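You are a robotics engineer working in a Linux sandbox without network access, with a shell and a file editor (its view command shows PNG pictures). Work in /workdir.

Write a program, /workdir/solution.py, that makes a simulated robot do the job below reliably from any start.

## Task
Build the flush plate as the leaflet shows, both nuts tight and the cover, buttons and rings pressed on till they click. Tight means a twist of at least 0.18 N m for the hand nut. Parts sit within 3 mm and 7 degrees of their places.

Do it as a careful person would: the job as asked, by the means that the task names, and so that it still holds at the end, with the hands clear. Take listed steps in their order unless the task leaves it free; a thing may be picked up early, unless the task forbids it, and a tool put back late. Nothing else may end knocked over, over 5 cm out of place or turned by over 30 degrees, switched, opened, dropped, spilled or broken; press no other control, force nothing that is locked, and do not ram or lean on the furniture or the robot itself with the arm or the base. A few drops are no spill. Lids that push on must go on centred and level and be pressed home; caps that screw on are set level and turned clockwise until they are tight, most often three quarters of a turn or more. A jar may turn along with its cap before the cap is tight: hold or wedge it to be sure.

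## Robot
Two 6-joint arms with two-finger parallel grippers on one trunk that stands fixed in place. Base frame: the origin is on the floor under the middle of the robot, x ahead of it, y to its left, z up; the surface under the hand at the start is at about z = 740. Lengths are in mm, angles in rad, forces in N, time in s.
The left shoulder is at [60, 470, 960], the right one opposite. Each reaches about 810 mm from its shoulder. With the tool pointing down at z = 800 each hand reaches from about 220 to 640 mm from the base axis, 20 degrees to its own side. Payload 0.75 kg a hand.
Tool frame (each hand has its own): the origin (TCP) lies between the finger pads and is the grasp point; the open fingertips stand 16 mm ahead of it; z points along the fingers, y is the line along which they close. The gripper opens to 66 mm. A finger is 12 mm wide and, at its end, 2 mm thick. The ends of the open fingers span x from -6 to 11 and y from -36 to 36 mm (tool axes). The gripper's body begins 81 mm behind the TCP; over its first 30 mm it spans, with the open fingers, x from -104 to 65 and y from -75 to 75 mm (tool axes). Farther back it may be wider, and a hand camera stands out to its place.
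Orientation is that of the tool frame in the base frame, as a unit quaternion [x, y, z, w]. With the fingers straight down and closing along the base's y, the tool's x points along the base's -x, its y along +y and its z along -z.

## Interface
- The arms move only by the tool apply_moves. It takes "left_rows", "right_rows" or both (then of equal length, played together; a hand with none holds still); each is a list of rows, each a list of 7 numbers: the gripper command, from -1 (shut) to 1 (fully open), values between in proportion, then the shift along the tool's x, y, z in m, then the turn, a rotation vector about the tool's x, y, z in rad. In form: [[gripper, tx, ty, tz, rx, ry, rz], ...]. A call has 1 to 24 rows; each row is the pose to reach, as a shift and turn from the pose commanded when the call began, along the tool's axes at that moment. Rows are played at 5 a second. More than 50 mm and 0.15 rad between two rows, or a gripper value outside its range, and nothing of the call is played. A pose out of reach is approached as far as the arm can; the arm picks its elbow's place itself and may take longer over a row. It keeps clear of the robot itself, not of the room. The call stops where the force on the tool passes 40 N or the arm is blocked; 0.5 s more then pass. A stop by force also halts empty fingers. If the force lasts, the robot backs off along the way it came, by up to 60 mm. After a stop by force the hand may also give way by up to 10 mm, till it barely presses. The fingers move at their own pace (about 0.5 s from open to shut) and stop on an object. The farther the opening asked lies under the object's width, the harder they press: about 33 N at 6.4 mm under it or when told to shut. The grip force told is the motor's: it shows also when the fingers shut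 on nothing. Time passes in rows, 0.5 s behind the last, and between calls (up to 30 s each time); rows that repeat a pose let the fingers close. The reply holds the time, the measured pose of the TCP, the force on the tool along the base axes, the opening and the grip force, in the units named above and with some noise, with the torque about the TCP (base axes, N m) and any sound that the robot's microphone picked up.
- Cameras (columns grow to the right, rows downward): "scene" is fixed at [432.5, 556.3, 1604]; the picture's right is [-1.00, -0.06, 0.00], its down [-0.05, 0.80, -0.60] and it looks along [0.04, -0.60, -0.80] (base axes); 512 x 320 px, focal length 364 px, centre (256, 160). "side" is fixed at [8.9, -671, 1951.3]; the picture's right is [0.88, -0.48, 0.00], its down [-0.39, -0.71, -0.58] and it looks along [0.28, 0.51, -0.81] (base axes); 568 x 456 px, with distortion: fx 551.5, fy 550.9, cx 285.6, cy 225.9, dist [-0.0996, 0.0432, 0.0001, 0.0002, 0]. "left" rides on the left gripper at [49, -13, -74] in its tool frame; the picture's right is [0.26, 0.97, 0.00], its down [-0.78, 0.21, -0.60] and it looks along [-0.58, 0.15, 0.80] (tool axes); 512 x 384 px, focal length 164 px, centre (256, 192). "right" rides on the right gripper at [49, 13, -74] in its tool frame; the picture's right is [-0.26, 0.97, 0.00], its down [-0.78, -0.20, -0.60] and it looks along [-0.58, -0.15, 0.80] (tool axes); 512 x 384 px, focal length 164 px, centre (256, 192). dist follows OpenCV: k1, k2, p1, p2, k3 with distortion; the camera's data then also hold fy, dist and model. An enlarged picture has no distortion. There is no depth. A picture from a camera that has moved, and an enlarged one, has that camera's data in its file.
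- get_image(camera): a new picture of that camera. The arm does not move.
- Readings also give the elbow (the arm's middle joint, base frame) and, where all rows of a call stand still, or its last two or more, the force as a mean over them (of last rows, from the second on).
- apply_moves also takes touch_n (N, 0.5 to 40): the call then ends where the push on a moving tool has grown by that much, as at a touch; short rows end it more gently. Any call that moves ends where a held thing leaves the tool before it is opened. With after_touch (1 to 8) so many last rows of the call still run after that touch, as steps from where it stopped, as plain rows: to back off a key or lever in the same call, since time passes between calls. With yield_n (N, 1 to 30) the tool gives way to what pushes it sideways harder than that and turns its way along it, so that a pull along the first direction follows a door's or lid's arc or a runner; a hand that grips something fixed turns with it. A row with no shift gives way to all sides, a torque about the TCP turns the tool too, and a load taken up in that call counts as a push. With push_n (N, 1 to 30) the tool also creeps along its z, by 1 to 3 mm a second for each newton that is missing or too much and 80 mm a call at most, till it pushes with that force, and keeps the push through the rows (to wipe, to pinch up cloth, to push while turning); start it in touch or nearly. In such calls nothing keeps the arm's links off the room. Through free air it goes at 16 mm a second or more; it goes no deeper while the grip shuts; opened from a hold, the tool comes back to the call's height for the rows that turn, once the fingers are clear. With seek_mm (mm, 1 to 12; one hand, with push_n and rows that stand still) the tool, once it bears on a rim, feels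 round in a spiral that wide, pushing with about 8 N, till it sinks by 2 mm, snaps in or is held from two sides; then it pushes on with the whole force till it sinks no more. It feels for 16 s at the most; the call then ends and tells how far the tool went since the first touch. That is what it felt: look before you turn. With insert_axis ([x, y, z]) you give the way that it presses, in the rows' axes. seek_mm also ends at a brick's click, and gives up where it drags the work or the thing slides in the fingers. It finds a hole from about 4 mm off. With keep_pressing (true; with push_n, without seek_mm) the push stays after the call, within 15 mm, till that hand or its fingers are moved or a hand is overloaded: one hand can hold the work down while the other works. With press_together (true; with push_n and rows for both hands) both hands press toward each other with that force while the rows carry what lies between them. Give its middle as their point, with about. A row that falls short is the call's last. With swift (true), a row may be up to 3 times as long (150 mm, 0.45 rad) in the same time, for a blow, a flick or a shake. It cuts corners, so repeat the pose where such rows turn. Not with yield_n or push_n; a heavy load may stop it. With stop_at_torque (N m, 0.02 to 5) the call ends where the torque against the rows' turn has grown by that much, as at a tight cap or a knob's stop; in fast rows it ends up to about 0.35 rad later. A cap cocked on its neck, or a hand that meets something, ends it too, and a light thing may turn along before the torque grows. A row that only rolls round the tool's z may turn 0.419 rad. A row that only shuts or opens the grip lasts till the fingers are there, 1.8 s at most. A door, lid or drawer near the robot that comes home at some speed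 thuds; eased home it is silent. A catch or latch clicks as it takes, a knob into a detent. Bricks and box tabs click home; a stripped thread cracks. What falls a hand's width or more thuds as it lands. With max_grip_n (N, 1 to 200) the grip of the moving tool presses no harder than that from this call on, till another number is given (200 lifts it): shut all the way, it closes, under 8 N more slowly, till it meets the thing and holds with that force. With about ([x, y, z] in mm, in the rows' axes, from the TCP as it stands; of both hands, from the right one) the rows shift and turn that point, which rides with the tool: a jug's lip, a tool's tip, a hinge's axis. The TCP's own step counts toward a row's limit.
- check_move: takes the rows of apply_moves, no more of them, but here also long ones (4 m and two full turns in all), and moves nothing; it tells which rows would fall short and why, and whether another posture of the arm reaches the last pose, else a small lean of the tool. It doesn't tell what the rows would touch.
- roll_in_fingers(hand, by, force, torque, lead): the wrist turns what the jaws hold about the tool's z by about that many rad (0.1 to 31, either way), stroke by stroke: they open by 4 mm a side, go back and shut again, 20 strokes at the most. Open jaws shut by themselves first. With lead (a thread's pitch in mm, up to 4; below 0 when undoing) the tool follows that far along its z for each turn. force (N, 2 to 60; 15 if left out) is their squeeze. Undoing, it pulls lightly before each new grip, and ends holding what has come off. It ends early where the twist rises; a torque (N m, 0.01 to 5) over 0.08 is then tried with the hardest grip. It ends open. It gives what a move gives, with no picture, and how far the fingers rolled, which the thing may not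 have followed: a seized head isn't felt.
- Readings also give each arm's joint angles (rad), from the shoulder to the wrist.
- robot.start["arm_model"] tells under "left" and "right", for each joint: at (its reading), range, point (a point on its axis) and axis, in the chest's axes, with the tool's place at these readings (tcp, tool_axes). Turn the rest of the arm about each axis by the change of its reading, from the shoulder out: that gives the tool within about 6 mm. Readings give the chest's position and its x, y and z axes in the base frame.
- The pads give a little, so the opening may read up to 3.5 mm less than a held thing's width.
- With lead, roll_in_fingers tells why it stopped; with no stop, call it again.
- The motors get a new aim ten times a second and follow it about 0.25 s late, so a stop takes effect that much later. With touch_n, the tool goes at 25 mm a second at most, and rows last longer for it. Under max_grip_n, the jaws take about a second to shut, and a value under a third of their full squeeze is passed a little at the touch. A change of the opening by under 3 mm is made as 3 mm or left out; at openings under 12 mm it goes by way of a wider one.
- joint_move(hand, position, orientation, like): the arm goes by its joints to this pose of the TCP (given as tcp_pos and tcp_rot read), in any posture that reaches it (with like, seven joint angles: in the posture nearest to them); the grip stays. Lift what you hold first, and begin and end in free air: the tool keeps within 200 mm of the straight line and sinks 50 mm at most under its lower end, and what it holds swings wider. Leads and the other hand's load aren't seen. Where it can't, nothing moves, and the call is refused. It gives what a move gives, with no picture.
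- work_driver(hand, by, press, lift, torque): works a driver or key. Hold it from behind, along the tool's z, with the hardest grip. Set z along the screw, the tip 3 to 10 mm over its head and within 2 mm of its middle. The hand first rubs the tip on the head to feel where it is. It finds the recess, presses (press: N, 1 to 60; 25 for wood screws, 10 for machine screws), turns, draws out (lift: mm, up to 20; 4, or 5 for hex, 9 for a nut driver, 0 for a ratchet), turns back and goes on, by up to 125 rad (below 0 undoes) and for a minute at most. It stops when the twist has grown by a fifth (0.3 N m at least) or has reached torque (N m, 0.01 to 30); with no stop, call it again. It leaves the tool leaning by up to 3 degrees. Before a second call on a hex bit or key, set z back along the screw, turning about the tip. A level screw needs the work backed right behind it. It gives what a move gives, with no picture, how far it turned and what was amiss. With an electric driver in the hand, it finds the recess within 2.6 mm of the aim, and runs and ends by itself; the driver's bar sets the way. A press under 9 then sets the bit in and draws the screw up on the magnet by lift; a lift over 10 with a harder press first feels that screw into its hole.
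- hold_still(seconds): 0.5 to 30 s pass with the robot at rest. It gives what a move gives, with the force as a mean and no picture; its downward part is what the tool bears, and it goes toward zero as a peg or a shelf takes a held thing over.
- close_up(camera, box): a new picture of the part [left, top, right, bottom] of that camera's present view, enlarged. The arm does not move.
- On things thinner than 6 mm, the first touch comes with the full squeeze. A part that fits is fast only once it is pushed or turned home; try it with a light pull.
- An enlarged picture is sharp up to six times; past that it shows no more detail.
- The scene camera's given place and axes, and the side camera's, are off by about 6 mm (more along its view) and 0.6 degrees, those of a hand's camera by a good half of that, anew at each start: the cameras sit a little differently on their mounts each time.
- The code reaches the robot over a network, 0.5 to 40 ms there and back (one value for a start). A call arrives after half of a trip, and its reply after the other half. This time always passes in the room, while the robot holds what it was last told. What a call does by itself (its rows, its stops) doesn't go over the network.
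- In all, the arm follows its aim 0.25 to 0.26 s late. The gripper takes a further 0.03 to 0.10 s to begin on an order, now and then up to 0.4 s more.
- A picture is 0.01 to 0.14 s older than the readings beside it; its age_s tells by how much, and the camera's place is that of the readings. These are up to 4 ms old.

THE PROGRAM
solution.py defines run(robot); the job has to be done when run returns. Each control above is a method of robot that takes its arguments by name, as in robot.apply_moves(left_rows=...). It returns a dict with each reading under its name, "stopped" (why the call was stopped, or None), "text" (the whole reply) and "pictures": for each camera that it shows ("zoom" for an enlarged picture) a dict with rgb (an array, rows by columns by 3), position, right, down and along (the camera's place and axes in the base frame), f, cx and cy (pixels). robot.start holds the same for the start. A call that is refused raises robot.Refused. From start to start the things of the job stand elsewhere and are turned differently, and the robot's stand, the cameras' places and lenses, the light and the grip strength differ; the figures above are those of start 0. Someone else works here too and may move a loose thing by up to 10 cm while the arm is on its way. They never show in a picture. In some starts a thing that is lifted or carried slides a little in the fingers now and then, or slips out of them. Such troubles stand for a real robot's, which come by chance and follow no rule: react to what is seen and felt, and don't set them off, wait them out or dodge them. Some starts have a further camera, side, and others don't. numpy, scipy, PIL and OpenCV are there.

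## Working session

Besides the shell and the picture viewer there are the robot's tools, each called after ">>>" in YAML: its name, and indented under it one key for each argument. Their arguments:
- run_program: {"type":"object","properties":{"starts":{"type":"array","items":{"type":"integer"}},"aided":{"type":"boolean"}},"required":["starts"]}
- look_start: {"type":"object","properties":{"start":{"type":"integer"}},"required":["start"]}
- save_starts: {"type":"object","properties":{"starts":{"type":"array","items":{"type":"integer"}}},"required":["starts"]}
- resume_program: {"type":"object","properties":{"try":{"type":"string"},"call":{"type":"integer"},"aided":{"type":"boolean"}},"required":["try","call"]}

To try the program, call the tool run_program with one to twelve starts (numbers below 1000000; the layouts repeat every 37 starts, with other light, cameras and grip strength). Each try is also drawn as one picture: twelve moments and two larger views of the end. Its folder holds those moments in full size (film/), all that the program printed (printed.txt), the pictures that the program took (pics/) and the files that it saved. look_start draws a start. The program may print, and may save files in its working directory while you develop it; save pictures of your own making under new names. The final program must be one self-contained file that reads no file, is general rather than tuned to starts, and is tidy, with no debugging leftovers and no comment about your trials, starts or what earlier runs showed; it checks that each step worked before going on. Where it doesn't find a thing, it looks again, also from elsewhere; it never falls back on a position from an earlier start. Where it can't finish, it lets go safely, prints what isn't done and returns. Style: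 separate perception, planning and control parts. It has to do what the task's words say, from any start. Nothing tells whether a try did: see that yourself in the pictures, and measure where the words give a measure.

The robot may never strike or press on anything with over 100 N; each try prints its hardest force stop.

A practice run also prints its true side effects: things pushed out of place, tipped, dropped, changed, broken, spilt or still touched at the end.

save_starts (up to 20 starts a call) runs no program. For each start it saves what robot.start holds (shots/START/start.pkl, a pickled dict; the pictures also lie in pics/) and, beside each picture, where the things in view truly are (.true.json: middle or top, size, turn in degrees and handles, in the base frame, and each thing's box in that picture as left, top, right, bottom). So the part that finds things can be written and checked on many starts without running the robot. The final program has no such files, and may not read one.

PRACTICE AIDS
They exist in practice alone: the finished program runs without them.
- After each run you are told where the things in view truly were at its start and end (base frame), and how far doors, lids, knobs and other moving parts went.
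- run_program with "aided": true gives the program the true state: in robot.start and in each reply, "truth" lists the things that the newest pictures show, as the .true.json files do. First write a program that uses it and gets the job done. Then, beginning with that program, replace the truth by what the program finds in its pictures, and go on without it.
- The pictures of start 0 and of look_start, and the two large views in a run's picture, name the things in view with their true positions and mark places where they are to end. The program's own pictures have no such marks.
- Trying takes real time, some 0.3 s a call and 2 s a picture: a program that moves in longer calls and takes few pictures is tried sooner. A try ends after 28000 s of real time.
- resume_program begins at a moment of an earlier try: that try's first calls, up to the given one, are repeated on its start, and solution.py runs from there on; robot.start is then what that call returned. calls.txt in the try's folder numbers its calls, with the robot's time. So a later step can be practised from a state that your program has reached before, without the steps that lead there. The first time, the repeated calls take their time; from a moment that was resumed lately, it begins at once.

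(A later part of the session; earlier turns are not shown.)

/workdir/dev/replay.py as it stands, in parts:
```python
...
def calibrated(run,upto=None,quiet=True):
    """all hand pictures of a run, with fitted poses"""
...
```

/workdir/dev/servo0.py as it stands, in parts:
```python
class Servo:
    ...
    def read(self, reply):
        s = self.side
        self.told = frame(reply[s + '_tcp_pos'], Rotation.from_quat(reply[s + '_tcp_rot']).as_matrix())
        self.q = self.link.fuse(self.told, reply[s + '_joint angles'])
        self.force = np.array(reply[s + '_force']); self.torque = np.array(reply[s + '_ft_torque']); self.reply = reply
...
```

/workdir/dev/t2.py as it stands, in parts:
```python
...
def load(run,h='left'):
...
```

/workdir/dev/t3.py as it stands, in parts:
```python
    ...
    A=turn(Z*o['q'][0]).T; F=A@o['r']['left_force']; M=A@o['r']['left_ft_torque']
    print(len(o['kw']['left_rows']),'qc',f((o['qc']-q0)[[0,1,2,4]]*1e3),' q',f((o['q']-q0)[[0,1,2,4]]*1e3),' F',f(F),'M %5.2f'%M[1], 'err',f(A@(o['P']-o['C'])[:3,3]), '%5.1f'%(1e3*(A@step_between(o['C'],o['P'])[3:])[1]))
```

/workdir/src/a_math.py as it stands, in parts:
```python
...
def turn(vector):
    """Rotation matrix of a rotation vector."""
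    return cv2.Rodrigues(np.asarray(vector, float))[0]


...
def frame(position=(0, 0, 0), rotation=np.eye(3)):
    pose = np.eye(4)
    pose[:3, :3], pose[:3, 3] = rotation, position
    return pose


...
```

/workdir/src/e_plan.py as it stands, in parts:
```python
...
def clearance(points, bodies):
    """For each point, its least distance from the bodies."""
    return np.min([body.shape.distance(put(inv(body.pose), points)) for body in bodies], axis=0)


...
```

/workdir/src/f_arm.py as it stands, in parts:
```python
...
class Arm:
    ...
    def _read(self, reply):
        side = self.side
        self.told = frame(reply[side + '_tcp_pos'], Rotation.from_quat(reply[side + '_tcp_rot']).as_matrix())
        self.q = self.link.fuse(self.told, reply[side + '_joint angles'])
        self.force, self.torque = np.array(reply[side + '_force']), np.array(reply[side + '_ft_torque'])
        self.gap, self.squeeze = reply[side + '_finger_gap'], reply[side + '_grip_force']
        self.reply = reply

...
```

```bash
cd /workdir; cat src/e_plan.py src/f_arm.py; cat dev/load.py dev/exp1.py dev/exp2.py; cat solution.py
```

```text
# ======================================================================================
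# Planning
# ======================================================================================

PINCH = np.array([2.6, 0, 10])  # the middle of the pads' ends, in the tool frame
LONGEST_STRETCH = 596.0


class Grip:
    """A way to hold a part: the tool's pose in the part's frame, and the width between the pads."""

    def __init__(self, kind, pinch, tilt):
        x, y, heading, self.width, cost = pinch
        rotation = pointing(heading, tilt)
        height = kind.tips + 6 * np.cos(tilt) + 5 * abs(np.sin(tilt))
        self.tool = frame((x, y, height) - rotation @ PINCH, rotation)
        self.tilt, self.cost = tilt, cost + 2.5 * tilt ** 2
        self.opening = min(self.width + 14, 66)


def grips(kind):
    return [Grip(kind, pinch, tilt) for pinch in kind.pinches for tilt in np.radians(np.arange(-10, 51, 5))]


def clearance(points, bodies):
    """For each point, its least distance from the bodies."""
    return np.min([body.shape.distance(put(inv(body.pose), points)) for body in bodies], axis=0)


def room_for_tool(poses, gap, bodies):
    """The least room that the hand has at these poses, after an allowance that grows up the hand."""
    local = tool_points(gap)
    allowance = 0.07 * norm(local - PINCH, axis=1).clip(10, 150) - 0.7
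    points = np.vstack([put(pose, local) for pose in poses])
    return (clearance(points, bodies).reshape(len(poses), -1) - allowance).min()


def strain(calibration, tool, force=0.0):
    """How hard it is for an arm to work at a pose, pressing down; infinite where it cannot."""
    link = calibration.link
    stretch = link.stretch(inv(calibration.base) @ tool)
    if not 200 < stretch < LONGEST_STRETCH:
        return np.inf
    q = calibration.true_joints(tool) - calibration.values[4:10]
    q[1] += 0.0055 * force
    if (q < link.low + 0.06).any() or (q > link.high - 0.03).any() or abs(q[3]) > 1.5 or q[4] < 0.25:
        return np.inf
    return (max(stretch - 545, 0) / 42) ** 2 + 0.15 * q[3] ** 2 + 0.12 * q[5] ** 2


def best_tool(calibration, tools, gap, bodies, limit=np.inf, force=0.0):
    """The cost and the best of some tool poses, each of which is to be reached from above."""
    best = limit, None
    for cost, k in sorted((strain(calibration, tool, force), k) for k, tool in enumerate(tools)):
        if cost >= best[0]:
            break
        room = room_for_tool([raised(tools[k], height) for height in (0, 12, 30)], gap, bodies)
        cost += 2 * max(0, 1 - room / 2) ** 2
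        if room > 0 and cost < best[0]:
            best = cost, tools[k]
    return best if best[1] is not None else (np.inf, None)


def spun(kind, pose, tool_in_part):
    """The tool poses for all the turns of a part that come to the same."""
    return [pose @ level(0, 0, 0, spin) @ tool_in_part for spin in kind.spins]


class Move:
    """One arm takes a part with a grip and sets it down elsewhere."""

    def __init__(self, arm, grip, take, cost):
        self.arm, self.grip, self.take, self.cost = arm, grip, take, cost


def plan_move(arms, kind, source, target, bodies):
    """The best move of a part from one pose to another, or None."""
    options = []
    for arm in arms:
        for grip in grips(kind):
            ends = [spun(kind, pose, grip.tool) for pose in (source, target)]
            least = grip.cost + sum(min(strain(arm.calibration, tool) for tool in tools) for tools in ends)
            options.append((least, len(options), arm, grip, ends))
    best = None
    for least, _, arm, grip, (takes, sets) in sorted(options):
        if least >= (best.cost if best else np.inf):
            break
        take_cost, take = best_tool(arm.calibration, takes, grip.opening, bodies)
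        if take is not None:
            cost = grip.cost + take_cost + best_tool(arm.calibration, sets, grip.width + 8, bodies)[0]
            if cost < (best.cost if best else np.inf):
                best = Move(arm, grip, take, cost)
    return best


# ======================================================================================
# Control
# ======================================================================================

class Arm:
    """One arm with its hand and camera. Poses are true poses of the tool in the work frame."""

    PLAY = np.array([2.0, 13, 3, 2, 2, 2.5]) / 1000  # how far a joint's order leads before it moves
    STEP = np.array([0.5, 0.5, 0.8, 1.2, 1.2, 1.5]) / 1000  # the least turn that is worth an order
    STIFFNESS = np.array([300, 120, 300, 90, 90, 90]) * 1000.0  # N mm per rad
    OPEN = 66.0

    def __init__(self, robot, side):
        self.robot, self.side, start = robot, side, robot.start
        model, chest = start['arm_model'][side], np.round(np.array(start['chest position']) / 5) * 5
        self.link = Linkage(model, chest)
        self.aim = self.link.forward(self.link.inverse(frame(model['tcp'] + chest, np.transpose(model['tool_axes']))))
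        self.told_mount = inv(self.aim) @ Picture(start['pictures'][side]).told
        self._read(start)
        self.order, self.slack, self.opening = self.q, np.zeros(6), self.OPEN
        self.calibration = None

    def _read(self, reply):
        side = self.side
        self.told = frame(reply[side + '_tcp_pos'], Rotation.from_quat(reply[side + '_tcp_rot']).as_matrix())
        self.q = self.link.fuse(self.told, reply[side + '_joint angles'])
        self.force, self.torque = np.array(reply[side + '_force']), np.array(reply[side + '_ft_torque'])
        self.gap, self.squeeze = reply[side + '_finger_gap'], reply[side + '_grip_force']
        self.reply = reply

    @property
    def pose(self):
        return self.calibration.tool(self.q)

    def send(self, orders, **options):
        """Plays joint orders, a row each or more. Tells whether they ran to their end."""
        poses, last = [], self.aim
        for order in orders:
            step = step_between(last, self.link.forward(np.clip(order, self.link.low + 0.01, self.link.high - 0.01)))
            count = int(max(norm(step[:3]) / 48, norm(step[3:]) / 0.145)) + 1
            poses += [nudged(last, step * (k + 1) / count) for k in range(count)]
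            last = poses[-1]
        for first in range(0, len(poses), 24):
            steps = [inv(self.aim) @ pose for pose in poses[first:first + 24]]
            rows = [[float(v) for v in (2 * self.opening / self.OPEN - 1, *s[:3, 3] / 1000, *turn_of(s[:3, :3]))]
                    for s in steps]
            self._read(self.robot.apply_moves(**{self.side + '_rows': rows}, **options))
            self.aim, self.order = poses[first + len(rows) - 1], np.clip(orders[-1], self.link.low + 0.01, self.link.high - 0.01)
            if self.reply['stopped']:
                self.aim, self.order, self.slack = self.told, self.q, np.zeros(6)
                print('STOP', self.reply['stopped'])
                return False
        return True

    def follow(self, postures, rest=0, **options):
        """Goes through joint postures, and takes up each joint's play where it turns round."""
        start, first = self.q, self.order
        at, order, slack, orders = start, first, self.slack, []
        for posture in postures:
            moves = np.abs(posture - at) > self.STEP
            taut = np.where(moves, np.sign(posture - at) * self.PLAY, slack)
            order = order + moves * (posture - at) + taut - slack
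            at, slack = np.where(moves, posture, at), taut
            orders.append(order)
        if not self.send(orders + orders[-1:] * rest, **options):
            return False
        felt = np.clip(self.slack + (self.order - first) - (self.q - start), -self.PLAY, self.PLAY)
        self.slack = np.where(np.abs(at - start) > 0.015, slack, felt)
        return True

    def postures(self, goals, pace):
        """Postures along straight lines through the goals, about `pace` mm apart."""
        last, postures = self.pose, []
        for goal in goals:
            step = step_between(last, goal)
            count = int(max(norm(step[:3]), 300 * norm(step[3:])) / pace) + 1
            postures += [self.calibration.joints(nudged(last, step * (k + 1) / count), 1) for k in range(count)]
            last = goal
        return postures

    def go(self, *goals, pace=28, **options):
        return self.follow(self.postures(goals, pace), **options)

    def set_gap(self, opening, **options):
        self.opening = float(np.clip(opening, 0, self.OPEN))
        self.send([self.order] * 3, **options)

    def miss(self, goal, point=np.zeros(3)):
        """How far a point of the tool is above its goal, and the step that it would still be off
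        if the shoulder alone, the least precise joint, took it to that height."""
        pose = self.pose
        at, error = put(pose, point), np.r_[put(goal, point) - put(pose, point), step_between(pose, goal)[3:]]
        arc = self.jacobian(at)[:, 1]
        return -error[2], error - arc * error[2] / arc[2]

    def jacobian(self, at):
        base = self.calibration.base
        true = self.q + self.calibration.values[4:10]
        return np.kron(np.eye(2), base[:3, :3]) @ self.link.jacobian(true, put(inv(base), at))

    def trim(self, goal, point=np.zeros(3), drop=0.0, gain=0.8, rows=1, **options):
        """Corrects part of what the tool is off its goal, and lowers it along the shoulder's arc."""
        error, jacobian = self.miss(goal, point)[1], self.jacobian(put(self.pose, point))
        error[3:] -= np.clip(error[3:], (-0.008, -0.008, 0), (0.008, 0.008, 0))
        change = np.linalg.solve(jacobian, gain * error)
        change[1] -= drop / jacobian[2, 1]
        if drop >= 0 and -0.012 < change[1] < 0:
            change[1] = 0
        return self.follow([self.q + change * (k + 1) / rows for k in range(rows)], **options)

    def snap(self, around=None):
        """A picture of the hand camera, or an enlarged one that holds the given points."""
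        if around is None:
            picture = Picture(self.robot.get_image(camera=self.side)['pictures'][self.side])
        else:
            wide = Picture(self.robot.start['pictures'][self.side])
            wide.pose = self.calibration.camera(self.q)
            pixels = np.clip(wide.project(around)[0], 0, wide.size)
            half = wide.size / 2 * np.clip(((np.ptp(pixels, axis=0) + 12) / wide.size).max(), 1 / 6, 0.9)
            middle = np.clip((pixels.min(0) + pixels.max(0)) / 2, half, wide.size - half)
            box = [int(round(v)) for v in (*(middle - half), *(middle + half))]
            picture = Picture(self.robot.close_up(camera=self.side, box=box)['pictures']['zoom'])
        self.q = self.link.inverse(picture.told @ inv(self.told_mount))
        picture.pose = self.calibration.camera(self.q)
        return picture
import sys,pickle,json,time,glob,os
sys.path.insert(0,'/workdir/dev')
SRC=sorted(glob.glob('/workdir/src/*.py'))
for _f in SRC: exec(compile(open(_f).read(),_f,'exec'))
from sheet import sheet
np.set_printoptions(precision=2,suppress=True,linewidth=200)
def shot(n):
    s=pickle.load(open('/workdir/shots/%d/start.pkl'%n,'rb')); T=list({(t['name'],tuple(t['centre'])):t for f in glob.glob('/workdir/shots/%d/pics/*.true.json'%n) for t in json.load(open(f))['things']}.values())
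    return s,T
def draw(pic,bodies,screens=(),scale=2,spacing=4,im=None,col=(0,255,0)):
    if im is None: im=cv2.resize(pic.rgb.astype(np.uint8),None,fx=scale,fy=scale,interpolation=cv2.INTER_CUBIC)
    o=Outline(pic,bodies,screens,spacing)
    for p,w in zip(o.pixels,o.weights):
        cv2.circle(im,tuple(int(round(x*16)) for x in ((p+.5)*scale-.5)),int(7*scale),col if w>.9 else (255,0,255),-1,cv2.LINE_AA,4)
    return im
def origin(T):
    for name,d in (('back plate',(0,0)),('flush plate board',(30,-10)),('flush plate leaflet',(162,-70)),('cross brace',(135,240))):
        for t in T:
            if t['name']==name: return np.array([t['centre'][0]-d[0],t['centre'][1]-d[1],749.])
def fit_mount(arm, pic):
    pic.pose = arm.told_mount
    m = Match([pic], [Body(fingers_shape(arm.gap))], spread(3, .007), arm.told_mount[:3, 3])
    return inv(m.moved(np.eye(4))) @ arm.told_mount, m
class Cell:
    def __init__(s, robot):
        s.robot = robot; s.arms = [Arm(robot, h) for h in ('left', 'right')]; s.L, s.R = s.arms
        s.plate, s.board = Body(plate_shape()), Body(board_shape()); s.fixed = [s.plate, s.board]; s.loose = []; s.held = {}
        P = robot.start['pictures']; s.n = 0
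        place = board_places([(Picture(P['scene']), 2.0)], s.fixed, 749)[0][0]
        for a in s.arms:
            pic = Picture(P[a.side]); mount, m = fit_mount(a, pic)
            print(a.side, 'mount', m.step * [1, 1, 1, 1e3, 1e3, 1e3], '%.2f' % m.share, m.count)
            a.calibration = Calibration(a.link, place, mount, m.cov_after + spread(.1, .001))
            pic.pose = a.calibration.camera(a.q); s.locate(a, [pic])
    def screens(s, a):
        out = [Body(fingers_shape(a.gap), a.pose)]
        if a in s.held: out.append(Body(s.held[a][0].shape, a.pose @ s.held[a][1]))
        return out
    def locate(s, a, pics, tag=''):
        cam = pics[-1].pose; t = time.time()
        m = Match(pics, s.fixed, a.calibration.camera_cov(a.q) * 1.5, cam[:3, 3], s.screens(a), s.loose)
        found = inv(m.moved(np.eye(4))) @ cam
        print('  locate', a.side, tag, m.step * [1, 1, 1, 1e3, 1e3, 1e3], 'share %.2f n %d' % (m.share, m.count), 'sd', np.sqrt(np.diag(m.cov_after))[:3], '%.1fs' % (time.time() - t))
        if m.share > .25: a.calibration.learn(a.q, found, m.information)
        for p in pics: p.pose = a.calibration.camera(a.q)
    def look(s, a, around=None, tag=''):
        pics = [a.snap()] + ([a.snap(around)] if around is not None else [])
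        s.locate(a, pics, tag); return pics
    def show(s, a, pic, tag, extra=()):
        s.n += 1
        im = draw(pic, s.fixed + s.loose + s.screens(a) + list(extra), scale=2)
        cv2.imwrite('v%02d_%s.png' % (s.n, tag), im[..., ::-1])
    def view_pose(s, a, target, dist, lean, heading=None):
        sh = put(a.calibration.base, a.link.shoulder); target = np.array(target, float)
        heading = np.arctan2(*(target - sh)[1::-1]) if heading is None else heading
        R = pointing(heading, lean); cam = frame((0, 0, 0), R) @ a.calibration.camera_in_tool
        return frame(target - cam[:3, 2] * dist - cam[:3, 3], R)
def corners(b, r, h): return put(b, [(x, y, z) for x in (-r, r) for y in (-r, r) for z in (0, h)])
TRUTH={'cross brace':'cross brace','far hand nut':'hand nut','near hand nut':'hand nut','spring on the red rod':'return spring','spring on the blue rod':'return spring'}
def from_truth(parts,T):
    o=origin(T); T=list(T)
    for p in parts:
        c=[t for t in T if t['name']==TRUTH.get(p.name,p.name)]
        if not c: print('no truth for',p.name); continue
        t=c[0]; T.remove(t)
        p.pose=level(t['centre'][0]-o[0],t['centre'][1]-o[1],t['foot_top_z'][0]-749,0 if p.kind.round else np.radians(t['yaw']+90))
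def tell(r,name):
    for t in r.get('truth',[]):
        if t['name']==name: print('     truth',name,t['centre'],t['yaw'],t['tilt'],t['foot_top_z'])
class Job(Cell):
    def __init__(s,robot,T):
        s.parts=parts_list(); from_truth(s.parts,T); s.P={p.name:p for p in s.parts}
        s.extra=[Body(fixtures_shape()),Body(room_shape())]
        super().__init__(robot); s.loose=[p for p in s.parts if p.pose is not None]
    def bodies(s,but=None): return s.fixed+s.extra+[p for p in s.loose if p is not but]
    def park(s,a):
        sg=1 if a is s.L else -1
        a.go(raised(a.pose,max(0,110-a.pose[2,3])),inv(a.calibration.base.copy()) is None or a.calibration.base@frame((300,330*sg,980),pointing(-sg*.5,.1)))
    def survey(s):
        for a,sg in ((s.L,1),(s.R,-1)):
            for tgt,d,lean in (((-60,60*sg,0),300,-.2),((-40,230*sg,0),300,-.35),((0,30*sg,0),200,.3)):
                a.go(s.view_pose(a,tgt,d,lean),rest=1); s.look(a)
            s.park(a)
    def see_part(s,a,p,sd=3,tag=''):
        pics=s.look(a,p.corners(),tag)
        m=Match(pics[1:],[p],np.diag([sd,sd,.4,.002,.002,1e-4 if p.kind.round else .03])**2,p.pose[:3,3],[b for b in s.fixed+s.loose if b is not p]+s.screens(a))
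        p.pose=m.moved(p.pose); print('  part',p.name,m.step*[1,1,1,1e3,1e3,1e3],'share %.2f n %d'%(m.share,m.count),p.pose[:3,3]); s.show(a,pics[1],'part')
    def see_held(s,a,sd=(1.5,.5,1.5,.02,.05,.02),extra=None,tag=''):
        p,hold=s.held[a]; c=p.corners(a.pose@hold)
        pics=s.look(a,c if extra is None else np.vstack([c,extra]),tag); tool=a.pose; b=Body(p.shape,tool@hold); A=np.kron(np.eye(2),tool[:3,:3])
        m=Match(pics[1:],[b],A@np.diag(sd)**2@A.T,put(tool,PINCH),s.fixed+s.loose+[Body(fingers_shape(a.gap),tool)])
        s.held[a]=(p,inv(tool)@m.moved(b.pose)); P=m.moved(b.pose)
        print('  held',p.name,A.T@m.step*[1,1,1,1e3,1e3,1e3],'share %.2f n %d'%(m.share,m.count),'sd',np.sqrt(np.diag(m.cov_after))[:3],'at',P[:3,3],'rot',turn_of(P[:3,:3])*1e3); s.show(a,pics[1],'held')
    def line_up(s,a,goal,point,hover=6,tol=.5,tries=8):
        for k in range(tries):
            h,e=a.miss(goal,point); print('    up h %.1f'%h,e*[1,1,1,1e3,1e3,1e3])
            if norm(e[:2])<tol and abs(e[5])<max(.004,tol*.008) and h<hover+5 and h>1: return True
            a.trim(goal,point,drop=h-hover if (h>hover+3 or h<2) else 0,rows=2)
    def lower(s,a,goal,point,tol=1.):
        for k in range(6):
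            h,e=a.miss(goal,point); print('    low h %.1f'%h,e*[1,1,1,1e3,1e3,1e3])
            if h<tol: break
            a.trim(goal,point,drop=max(h*.7,h-1.5),gain=.5,rows=2)
    def pick(s,p,move):
        a,g=move.arm,move.grip; rel=inv(p.pose)@move.take; a.opening=g.opening
        a.go(raised(move.take,70),raised(move.take,30),rest=1); s.see_part(a,p)
        take=p.pose@rel; a.go(raised(take,12),pace=6); s.line_up(a,take,PINCH,8,1.); s.lower(a,take,PINCH)
        a.set_gap(0); print('  gap',a.gap,a.squeeze,'want',g.width,'h',a.miss(take,PINCH))
        hold=inv(a.pose)@p.pose; c=put(hold,put(g.tool,PINCH) if not p.kind.round else (0,0,p.kind.tips+5)); hold[1,3]-=c[1]
        s.loose.remove(p); s.held[a]=(p,hold); s.see_held(a,tag='gripped')
        a.go(raised(a.pose,25),pace=8); s.see_held(a,tag='lifted'); tell(a.reply,TRUTH.get(p.name,p.name))
    def carry(s,a,target,above=12):
        p,hold=s.held[a]
        cost,tool=best_tool(a.calibration,spun(p.kind,target,inv(hold)),a.gap+8,s.bodies()); print('  set cost',cost)
        s.target=tool@hold; top=max(62,target[2,3]+above+10)
        a.go(raised(a.pose,top-(a.pose@hold)[2,3]),raised(tool,top-target[2,3])); a.go(raised(tool,above),pace=6,rest=1)
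    def goal(s,a,z=0):
        p,hold=s.held[a]; T=s.target
        if p.kind.round:
            now=a.pose@hold; T=frame(T[:3,3],turn(turn_between(now[:3,2],Z))@now[:3,:3])
        return raised(T,z)@inv(hold),hold[:3,3]
exec(open('/workdir/dev/load.py').read()); exec(open('/workdir/dev/exp1.py').read()); exec(open('/workdir/dev/exp2.py').read())
from devlib import Log
def run(robot):
    R=Log(robot)
    try: main(R)
    finally: R.save()
def main(R):
    C=Job(R,R.start['truth']); C.survey()
    p=C.P['cross brace']; t=time.time()
    mv=plan_move(C.arms,p.kind,p.pose,p.seat,C.bodies(p)); a=mv.arm
    print(a.side,np.degrees(mv.grip.tilt),mv.grip.tool[:3,3],mv.cost,time.time()-t)
    C.pick(p,mv); C.carry(a,p.entry)
    C.see_held(a); g,pt=C.goal(a); C.line_up(a,g,pt); C.see_held(a); g,pt=C.goal(a); C.line_up(a,g,pt,tol=.4)
    for k in range(8):
        h,e=a.miss(g,pt); print('h %.1f'%h,e*[1,1,1,1e3,1e3,1e3],a.force); 
        a.trim(g,pt,drop=4,gain=0,rows=2)
        if k>=3 and h<-4: break
    C.see_held(a); tell(a.reply,p.name)
```

```bash
cd /workdir; cat dev/devlib.py dev/replay.py dev/sheet.py; ls runs/014_start6 runs/014_start6/film runs/014_start6/pics; cat runs/014_start6/calls.txt | head -80; cat runs/014_start6/printed.txt | head -80
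```

```text
import numpy as np, pickle, time
from scipy.spatial.transform import Rotation as Rot
class Log:
    """wraps the robot, keeps every call"""
    def __init__(s, robot, name='log.pkl'):
        s._r=robot; s.start=robot.start; s.Refused=robot.Refused; s.calls=[('start',{},robot.start,None)]; s._n=name; s.tag=None
    def __getattr__(s, k):
        f=getattr(s._r,k)
        def g(**kw):
            r=f(**kw); s.calls.append((k,kw,r,s.tag)); return r
        return g
    def save(s):
        pickle.dump(s.calls,open(s._n,'wb'))
def rv(v): return Rot.from_rotvec(v).as_matrix()
def lg(R): return Rot.from_matrix(R).as_rotvec()
def T(R,p):
    M=np.eye(4); M[:3,:3]=R; M[:3,3]=p; return M
def pose(r,h): return T(Rot.from_quat(r[h+'_tcp_rot']).as_matrix(), r[h+'_tcp_pos'])
def tool_R(azim, tilt, roll=0):
    R0=np.diag([-1.,1,-1])
    return rv([0,0,azim])@rv([0,-tilt,0])@R0@rv([0,0,roll])
def rows_to(A,B,grip,step=35,ang=0.12,hold=0):
    D=np.linalg.inv(A)@B; w=lg(D[:3,:3]); t=D[:3,3]
    n=int(max(1,np.ceil(np.linalg.norm(t)/step),np.ceil(np.linalg.norm(w)/ang)))
    rows=[[grip,*(t*k/n/1000),*(w*k/n)] for k in range(1,n+1)]
    return [[float(x) for x in r] for r in rows+[rows[-1]]*hold]
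class Kin:
    def __init__(s,start,h):
        m=start['arm_model'][h]; k=[0,1,3,4,5,6]
        s.q0=np.array(m['at'])[k]; s.P=np.array(m['point'])[k]+[0,0,960]; s.A=np.array(m['axis'])[k]; s.A/=np.linalg.norm(s.A,axis=1)[:,None]
        s.T0=T(Rot.from_matrix(np.array(m['tool_axes']).T).as_matrix(),np.array(m['tcp'])+[0,0,960]); s.k=k
    def fk(s,q,jac=False):
        M=np.eye(4); ax=[];pt=[]
        for i in range(6):
            ax.append(M[:3,:3]@s.A[i]); pt.append(M[:3,:3]@s.P[i]+M[:3,3])
            R=rv(s.A[i]*(q[i]-s.q0[i])); M=M@T(R,s.P[i]-R@s.P[i])
        M=M@s.T0
        if not jac: return M
        ax=np.array(ax);pt=np.array(pt)
        return M,np.vstack([np.cross(ax,M[:3,3]-pt).T,ax.T])
    def ik(s,M,q):
        q=np.array(q,float)
        for _ in range(50):
            F,J=s.fk(q,True); e=np.r_[M[:3,3]-F[:3,3],lg(M[:3,:3]@F[:3,:3].T)]
            d=np.linalg.solve(J,e); q+=d*min(1,0.3/max(abs(d).max(),1e-9))
            if abs(d).max()<1e-7: break
        return q
from load import *
exec(open('/workdir/dev/exp1.py').read())
class Fake:
    class Refused(Exception): pass
    def __init__(s,run): s.L=pickle.load(open('/workdir/runs/%s/log.pkl'%run,'rb')); s.start=s.L[0][2]
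def calibrated(run,upto=None,quiet=True):
    """all hand pictures of a run, with fitted poses"""
    import io,contextlib
    F=Fake(run); out=[]
    with contextlib.redirect_stdout(io.StringIO() if quiet else sys.stdout):
        C=Cell(F)
        for k,(name,kw,r,tag) in enumerate(F.L[1:upto],1):
            if 'left_tcp_pos' in r:
                for a in C.arms: a._read(r)
            if name in('get_image','close_up') and kw['camera'] in('left','right'):
                a=C.L if kw['camera']=='left' else C.R; p=Picture(list(r['pictures'].values())[0])
                a.q=a.link.inverse(p.told@inv(a.told_mount)); p.pose=a.calibration.camera(a.q); p.q=a.q; p.arm=a; p.k=k; p.gap=a.gap; p.tag=tag
                if name=='get_image': C.locate(a,[p])
                p.tool=a.pose; out.append(p)
    return C,out
def ortho(pics,z=0,res=.6,x=(-170,225),y=(-350,350)):
    u,v=np.meshgrid(np.arange(y[1],y[0],-res),np.arange(x[1],x[0],-res)); P=np.dstack([v,u,0*u+z]); best=np.zeros(u.shape); im=np.zeros(u.shape+(3,))
    for p in pics:
        px,d=p.project(P); ray=unit(P-p.pose[:3,3]); w=p.inside(px)*(d>10)*(-ray[...,2])**3*p.focal/np.maximum(d,1)
        w*=in_sight(p.pose[:3,3],P.reshape(-1,3),[Body(fingers_shape(p.gap),p.tool)]).reshape(u.shape)
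        m=w>best; im[m]=lookup(p.rgb,px)[m]; best[m]=w[m]
    im=im.astype(np.uint8).copy()
    for k in range(-150,250,50): cv2.putText(im,'-%d'%k if 0 else str(k),(0,int((x[1]-k)/res)+4),0,.4,(0,0,255)); cv2.line(im,(30,int((x[1]-k)/res)),(im.shape[1],int((x[1]-k)/res)),(0,120,255),1) if k%100==0 else 0
    for k in range(-300,350,50): cv2.putText(im,str(k),(int((y[1]-k)/res),12),0,.4,(0,0,255)); cv2.line(im,(int((y[1]-k)/res),15),(int((y[1]-k)/res),im.shape[0]),(0,120,255),1) if k%100==0 else 0
    return im
if __name__=='__main__':
    C,P=calibrated(sys.argv[1]); cv2.imwrite('/tmp/s.png',ortho(P[:12],8)[...,::-1])
import sys, cv2, numpy as np
def sheet(ims,fn,cols=3,w=512,h=384,labels=None):
    rows=(len(ims)+cols-1)//cols
    W=np.zeros((rows*h,cols*w,3),np.uint8)
    for i,m in enumerate(ims):
        m=np.ascontiguousarray(m); s=min(w/m.shape[1],h/m.shape[0])
        if abs(s-1)>1e-3: m=cv2.resize(m,None,fx=s,fy=s,interpolation=cv2.INTER_AREA if s<1 else cv2.INTER_CUBIC)
        m=m[:h,:w].copy()
        if labels: cv2.putText(m,str(labels[i]),(4,16),0,0.5,(255,0,255),1)
        W[(i//cols)*h:(i//cols)*h+m.shape[0],(i%cols)*w:(i%cols)*w+m.shape[1]]=m
    cv2.imwrite(fn,W[...,::-1])
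if __name__=='__main__':
    f=sys.argv[2:]
    sheet([cv2.imread(n)[...,::-1] for n in f],sys.argv[1],labels=[n.split('/')[-1] for n in f])
runs/014_start6:
calls.txt
film
film.png
log.pkl
pics
printed.txt
solution.py
v01_part.png
v02_held.png
v03_held.png
v04_held.png
v05_held.png
v06_held.png

runs/014_start6/film:
00_0s.png
01_5s.png
02_11s.png
03_18s.png
04_25s.png
05_30s.png
06_30s.png
07_35s.png
08_41s.png
09_46s.png
10_52s.png
11_57s.png

runs/014_start6/pics:
000_left.json
000_left.png
000_right.json
000_right.png
000_scene.json
000_scene.png
000_side.json
000_side.png
002_left.json
002_left.png
005_left.json
005_left.png
007_left.json
007_left.png
011_right.json
011_right.png
013_right.json
013_right.png
016_right.json
016_right.png
020_left.json
020_left.png
021_zoom.json
021_zoom.png
028_left.json
028_left.png
029_zoom.json
029_zoom.png
031_left.json
031_left.png
032_zoom.json
032_zoom.png
036_left.json
036_left.png
037_zoom.json
037_zoom.png
047_left.json
047_left.png
048_zoom.json
048_zoom.png
063_left.json
063_left.png
064_zoom.json
064_zoom.png
1 3.2 s apply_moves
2 3.3 s get_image
3 5.1 s apply_moves
4 5.1 s get_image
5 7.5 s apply_moves
6 7.6 s get_image
7 10.6 s apply_moves
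8 13.3 s apply_moves
9 13.4 s get_image
10 15.2 s apply_moves
11 15.2 s get_image
12 17.6 s apply_moves
13 17.7 s get_image
14 20.9 s apply_moves
15 24.7 s apply_moves
16 24.8 s get_image
17 24.8 s close_up
18 26.0 s apply_moves
19 26.9 s apply_moves
20 27.9 s apply_moves
21 28.8 s apply_moves
22 30.2 s apply_moves
23 30.2 s get_image
24 30.2 s close_up
25 31.8 s apply_moves
26 31.8 s get_image
27 31.9 s close_up
28 35.2 s apply_moves
29 36.8 s apply_moves
30 36.8 s get_image
31 36.9 s close_up
32 38.1 s apply_moves
33 39.0 s apply_moves
34 40.0 s apply_moves
35 40.9 s apply_moves
36 41.9 s apply_moves
37 42.8 s apply_moves
38 43.8 s apply_moves
39 44.7 s apply_moves
40 44.8 s get_image
41 44.8 s close_up
42 46.0 s apply_moves
43 46.9 s apply_moves
44 47.9 s apply_moves
45 48.8 s apply_moves
46 49.8 s apply_moves
47 50.7 s apply_moves
48 51.7 s apply_moves
49 52.6 s apply_moves
50 53.6 s apply_moves
51 54.5 s apply_moves
52 55.5 s apply_moves
53 56.4 s apply_moves
54 56.5 s get_image
55 56.5 s close_up
left mount [-0.71  1.07 -6.56  0.44  2.05 -4.39] 0.92 122
  locate left  [ -4.59  -6.46  -3.48  22.18 -21.54   6.63] share 0.68 n 317 sd [0.93 0.5  0.83] 0.1s
right mount [ 0.18  1.48  1.48  2.26  2.3  -2.67] 0.96 112
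  locate right  [ -5.46  -3.67   1.78  26.44   4.42 -49.65] share 0.62 n 278 sd [1.71 1.13 1.15] 0.1s
  locate left  [-0.38  0.13 -0.48 -5.51 -8.91 -0.71] share 0.65 n 337 sd [0.6  0.74 0.55] 0.1s
  locate left  [ 2.   -1.71 -0.48 -0.    0.41  1.53] share 0.76 n 211 sd [0.92 0.87 0.71] 0.1s
  locate left  [  0.79  -0.74  -0.13   3.56 -17.54   3.69] share 0.66 n 325 sd [0.24 0.23 0.27] 0.1s
  locate right  [-0.89  1.61 -1.45 -3.76 -0.2   0.37] share 0.58 n 358 sd [0.71 0.56 0.55] 0.1s
  locate right  [ 1.81  0.18 -0.35 -0.93 -8.65  3.15] share 0.72 n 196 sd [1.07 0.94 0.67] 0.1s
  locate right  [-1.77  1.46  0.4   4.22 -8.35  1.76] share 0.67 n 323 sd [0.3  0.3  0.29] 0.1s
left 14.999999999999998 [-27.08   0.    18.92] 1.7391204429405756 0.27048206329345703
  locate left  [ 1.23 -1.24  1.67  3.35  8.29  4.53] share 0.93 n 195 sd [0.28 0.53 0.17] 0.1s
  part cross brace [ 0.82  0.73 -0.41  0.19 -0.46 -1.2 ] share 0.72 n 450 [135.82 240.73   9.59]
    up h 11.9 [  4.48  -1.2    0.    -6.52 -20.3    3.97]
    up h 4.6 [  2.72  -0.38   0.    -5.22 -15.55   5.19]
    up h 3.1 [ 0.44 -0.57  0.   -6.29 -6.32  2.89]
    low h 3.1 [ 0.44 -0.57  0.   -6.29 -6.32  2.89]
    low h 0.6 [-0.1  -0.44  0.   -6.16 -4.11  2.43]
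  gap 25.1 32.7 want 26 h (np.float64(0.6383347164158799), array([-0.22, -0.43,  0.  , -0.01, -0.  ,  0.  ]))
  locate left gripped [-0.14  0.   -0.06  0.83  0.34  0.18] share 0.89 n 141 sd [0.28 0.6  0.14] 0.1s
  held cross brace [ 0.26  0.13  0.08  0.34 -3.9   3.61] share 0.85 n 341 sd [0.07 0.04 0.1 ] at [135.94 241.03   9.6 ] rot [ 1.26 -4.66 -4.93]
  locate left lifted [-0.   -0.2   0.14  0.45 -0.16  0.15] share 0.90 n 166 sd [0.26 0.57 0.14] 0.1s
  held cross brace [ 0.01 -0.03  0.01 -1.92 -0.7   0.49] share 0.81 n 342 sd [0.07 0.04 0.09] at [136.08 241.41  31.77] rot [ 6.25 -1.88 -2.3 ]
     truth cross brace [607.0, 255.0, 786.0] -90.0 0 [781.0, 792.0]
  set cost 0.4212023133323929
  locate left  [ 0.6   1.43 -0.69  1.94 -9.26 -0.17] share 0.74 n 748 sd [0.16 0.13 0.13] 0.1s
  held cross brace [-0.02  0.04  0.02 -0.37  2.49 -3.17] share 0.81 n 340 sd [0.07 0.04 0.1 ] at [ 0.3   1.38 47.62] rot [-7.86  8.64 13.56]
    up h 14.6 [  2.06  -4.55   0.   -11.35 -22.94 -13.56]
    up h 4.2 [ -1.21  -2.64   0.    -6.59 -12.48 -10.81]
    up h 4.2 [  0.09  -1.04   0.    -9.85 -10.09  -0.33]
    up h 4.8 [-0.2   0.68  0.   -6.05 -8.84  0.34]
    up h 3.2 [-0.67  1.03  0.   -2.43 -5.34  3.45]
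    up h 0.9 [-0.43  1.12 -0.   -0.37 -3.18  5.54]
    up h 1.1 [ 0.11  0.62  0.   -0.4  -3.7   3.8 ]
    up h 8.1 [-0.03  0.44  0.    3.42 -2.43 -6.76]
  locate left  [ 0.09  0.02 -0.27 -0.35 -1.27 -0.15] share 0.72 n 751 sd [0.12 0.12 0.11] 0.1s
  held cross brace [-0.01 -0.01  0.01 -0.11  0.59  0.37] share 0.81 n 340 sd [0.07 0.04 0.1 ] at [ 1.13 -2.48 39.78] rot [-16.01  -6.91  -0.29]
    up h 6.8 [0.   0.94 0.   7.12 0.36 0.29]
    up h 5.0 [ 0.   -1.12  0.    7.04 -2.81 -0.23]
    up h 6.7 [ 0.08 -1.78  0.    1.04 -4.32 -0.81]
    up h 6.8 [ 0.1  -1.7   0.    1.11 -4.28 -0.75]
    up h 9.4 [ 1.3  -0.17  0.   -1.35 -6.32  1.01]
    up h 7.2 [ 1.46 -0.19  0.   -5.86 -8.74 -0.61]
    up h 7.0 [ 0.17  1.    0.   -3.88 -6.22 -0.62]
    up h 6.1 [-0.57  1.2   0.   -1.11 -2.82  1.19]
h 5.1 [-1.02  1.17  0.    0.77 -0.5   0.91] [ 2.  -1.8  1.9]
h -0.7 [-1.11  0.73  0.    4.55 -4.13  0.29] [-3.8  5.5  2.4]
h -4.4 [-1.07  0.18  0.    2.7  -5.43 -0.73] [-3.2  3.2  1.7]
h -7.5 [-1.09  0.84  0.    4.78 -4.02  0.81] [-0.7  1.5  2. ]
  locate left  [-0.1   0.36 -0.2   2.04  0.03  0.2 ] share 0.71 n 523 sd [0.1  0.15 0.09] 0.1s
  held cross brace [ 0.01  0.01 -0.07  0.99  1.    0.05] share 0.82 n 335 sd [0.07 0.04 0.1 ] at [-0.56  1.13 22.12] rot [ 8.84 11.72 -0.63]
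     truth cross brace [471.0, 16.0, 777.0] -90.0 0 [771.0, 783.0]
```

View /workdir/runs/014_start6/film.png

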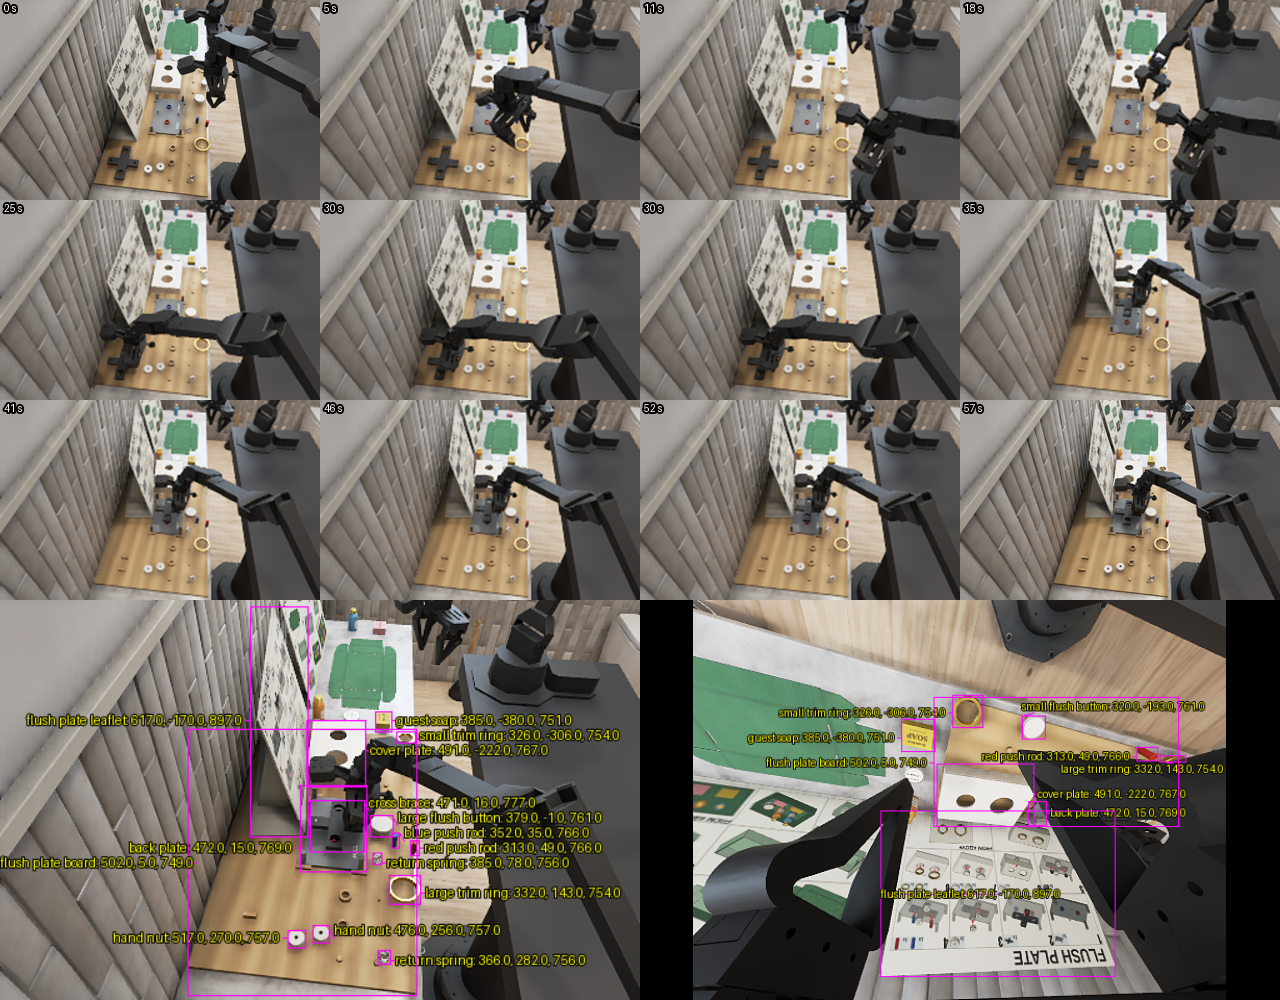

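```bash
cd /workdir/dev; cat > t6.py <<'EOF'
from replay import *
C,P=calibrated('014_start6'); L=pickle.load(open('/workdir/runs/014_start6/log.pkl','rb'))
a=C.L; a._read(L[25][2]); A=a.pose; rows=L[28][1]['left_rows']
for r in rows:
    T=A@frame(np.array(r[1:4])*1000,turn(r[4:])); d=clearance(put(T,HAND_POINTS),[C.board]); k=d.argmin()
    print(T[:3,3].round(),round(d[k]),HAND_POINTS[k].round())
EOF
python t6.py
cat > build.py <<'EOF'
"""concatenate src into dev/built.py ; with argument 'final' also into solution.py"""
import glob,sys
s=''.join(open(f).read() for f in sorted(glob.glob('/workdir/src/*.py')))
open('/workdir/dev/built.py','w').write(s)
if 'final' in sys.argv: open('/workdir/solution.py','w').write(s)
EOF
python build.py; python - <<'EOF'
import pickle,json
s=pickle.load(open('/workdir/shots/6/start.pkl','rb'))
print([k for k in s]); print(s['text'][:600])
import glob
for f in glob.glob('/workdir/shots/6/pics/*scene*.true.json'):
    j=json.load(open(f)); print([k for k in j]); 
    for t in j['things']: print({k:v for k,v in t.items() if k not in('box',)})
EOF
```

```text
[111. 240.  67.] 23 [-32. -77. -77.]
[111. 241.  82.] 23 [-32. -77. -77.]
[ 96. 218.  81.] 31 [-32. -77. -66.]
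[ 83. 193.  82.] 28 [-101.  -24. -140.]
[ 68. 169.  70.] 3 [-116.  -24. -104.]
[ 54. 145.  71.] 7 [-116.  -24.  -92.]
[ 41. 121.  72.] 20 [-116.  -24.  -92.]
[28. 96. 73.] 33 [-116.  -24.  -92.]
[14. 72. 74.] 47 [-116.  -24.  -92.]
[ 1. 47. 74.] 60 [-116.  -24.  -92.]
[-13.  23.  75.] 73 [-116.  -24.  -92.]
[-26.  -1.  76.] 87 [-116.  -24.  -92.]
['stopped', 'text', 'clock', 'left_tcp_pos', 'left_tcp_rot', 'left_force', 'left_ft_torque', 'left_finger_gap', 'left_grip_force', 'left_joint angles', 'left_elbow', 'right_tcp_pos', 'right_tcp_rot', 'right_force', 'right_ft_torque', 'right_finger_gap', 'right_grip_force', 'right_joint angles', 'right_elbow', 'chest position', 'chest axes', 'pictures', 'arm_model']
clock: 0.0
left_tcp_pos: [330.7, 122.4, 990.7]
left_tcp_rot: [0.002, 1.0, 0.007, -0.005]
left_force: [0.2, -0.6, -0.3]
left_ft_torque: [-0.02, -0.02, 0.02]
left_finger_gap: 65.9
left_grip_force: 0.1
left_joint angles: [0.909, 0.302, 0.0, 1.396, 0.0, 1.459, 0.904]
left_elbow: [150.0, 355.0, 1229.0]
right_tcp_pos: [328.0, -128.9, 1016.2]
right_tcp_rot: [-0.002, 1.0, -0.006, -0.005]
right_force: [-0.2, 0.6, 0.7]
right_ft_torque: [0.04, -0.02, -0.01]
right_finger_gap: 65.9
right_grip_force: 0.0
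right_joint angles: [0.904, 0.271, 0.0, 1.356, 0.002, 1.531, 0.899]
right_elbow: [144.8, -361.8, 1233.1]
['time_s', 'things']
{'name': 'cross brace', 'centre': [607.0, 255.0, 764.0], 'size': [128.0, 108.0, 10.0], 'yaw': -90.0, 'tilt': 0, 'foot_top_z': [759.0, 769.0]}
{'name': 'red push rod', 'centre': [313.0, 49.0, 766.0], 'size': [12.0, 12.0, 34.0], 'yaw': 58.0, 'tilt': 0, 'foot_top_z': [749.0, 783.0]}
{'name': 'return spring', 'centre': [385.0, 78.0, 756.0], 'size': [18.0, 18.0, 14.0], 'yaw': -31.0, 'tilt': 0, 'foot_top_z': [749.0, 763.0]}
{'name': 'blue push rod', 'centre': [352.0, 35.0, 766.0], 'size': [12.0, 12.0, 34.0], 'yaw': -9.0, 'tilt': 0, 'foot_top_z': [749.0, 783.0]}
{'name': 'return spring', 'centre': [366.0, 282.0, 756.0], 'size': [18.0, 18.0, 14.0], 'yaw': -24.0, 'tilt': 0, 'foot_top_z': [749.0, 763.0]}
{'name': 'hand nut', 'centre': [517.0, 270.0, 757.0], 'size': [27.0, 27.0, 17.0], 'yaw': -91.0, 'tilt': 0, 'foot_top_z': [749.0, 766.0]}
{'name': 'large flush button', 'centre': [344.0, -87.0, 761.0], 'size': [46.0, 46.0, 24.0], 'yaw': -8.0, 'tilt': 0, 'foot_top_z': [749.0, 773.0]}
{'name': 'hand nut', 'centre': [476.0, 256.0, 757.0], 'size': [27.0, 27.0, 17.0], 'yaw': 4.0, 'tilt': 0, 'foot_top_z': [749.0, 766.0]}
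{'name': 'small flush button', 'centre': [320.0, -193.0, 761.0], 'size': [34.0, 34.0, 24.0], 'yaw': -84.0, 'tilt': 0, 'foot_top_z': [749.0, 773.0]}
{'name': 'cover plate', 'centre': [496.0, -219.0, 767.0], 'size': [196.0, 130.0, 37.0], 'yaw': -90.0, 'tilt': 0, 'foot_top_z': [749.0, 786.0]}
{'name': 'large trim ring', 'centre': [332.0, 143.0, 754.0], 'size': [58.0, 58.0, 11.0], 'yaw': 99.0, 'tilt': 0, 'foot_top_z': [749.0, 760.0]}
{'name': 'small trim ring', 'centre': [326.0, -306.0, 754.0], 'size': [46.0, 46.0, 11.0], 'yaw': 118.0, 'tilt': 0, 'foot_top_z': [749.0, 760.0]}
{'name': 'back plate', 'centre': [472.0, 15.0, 769.0], 'size': [188.0, 122.0, 41.0], 'yaw': -90.0, 'tilt': 0, 'foot_top_z': [749.0, 790.0]}
{'name': 'flush plate board', 'centre': [502.0, 5.0, 749.0], 'size': [660.0, 380.0, 19.0], 'yaw': -90.0, 'tilt': 0, 'foot_top_z': [740.0, 759.0]}
{'name': 'flush plate leaflet', 'centre': [634.0, -55.0, 897.0], 'size': [420.0, 115.0, 296.0], 'yaw': -90.0, 'tilt': 0, 'foot_top_z': [749.0, 1045.0]}
{'name': 'guest soap', 'centre': [385.0, -380.0, 751.0], 'size': [54.0, 38.0, 22.0], 'yaw': -90.0, 'tilt': 0, 'foot_top_z': [740.0, 762.0]}
```

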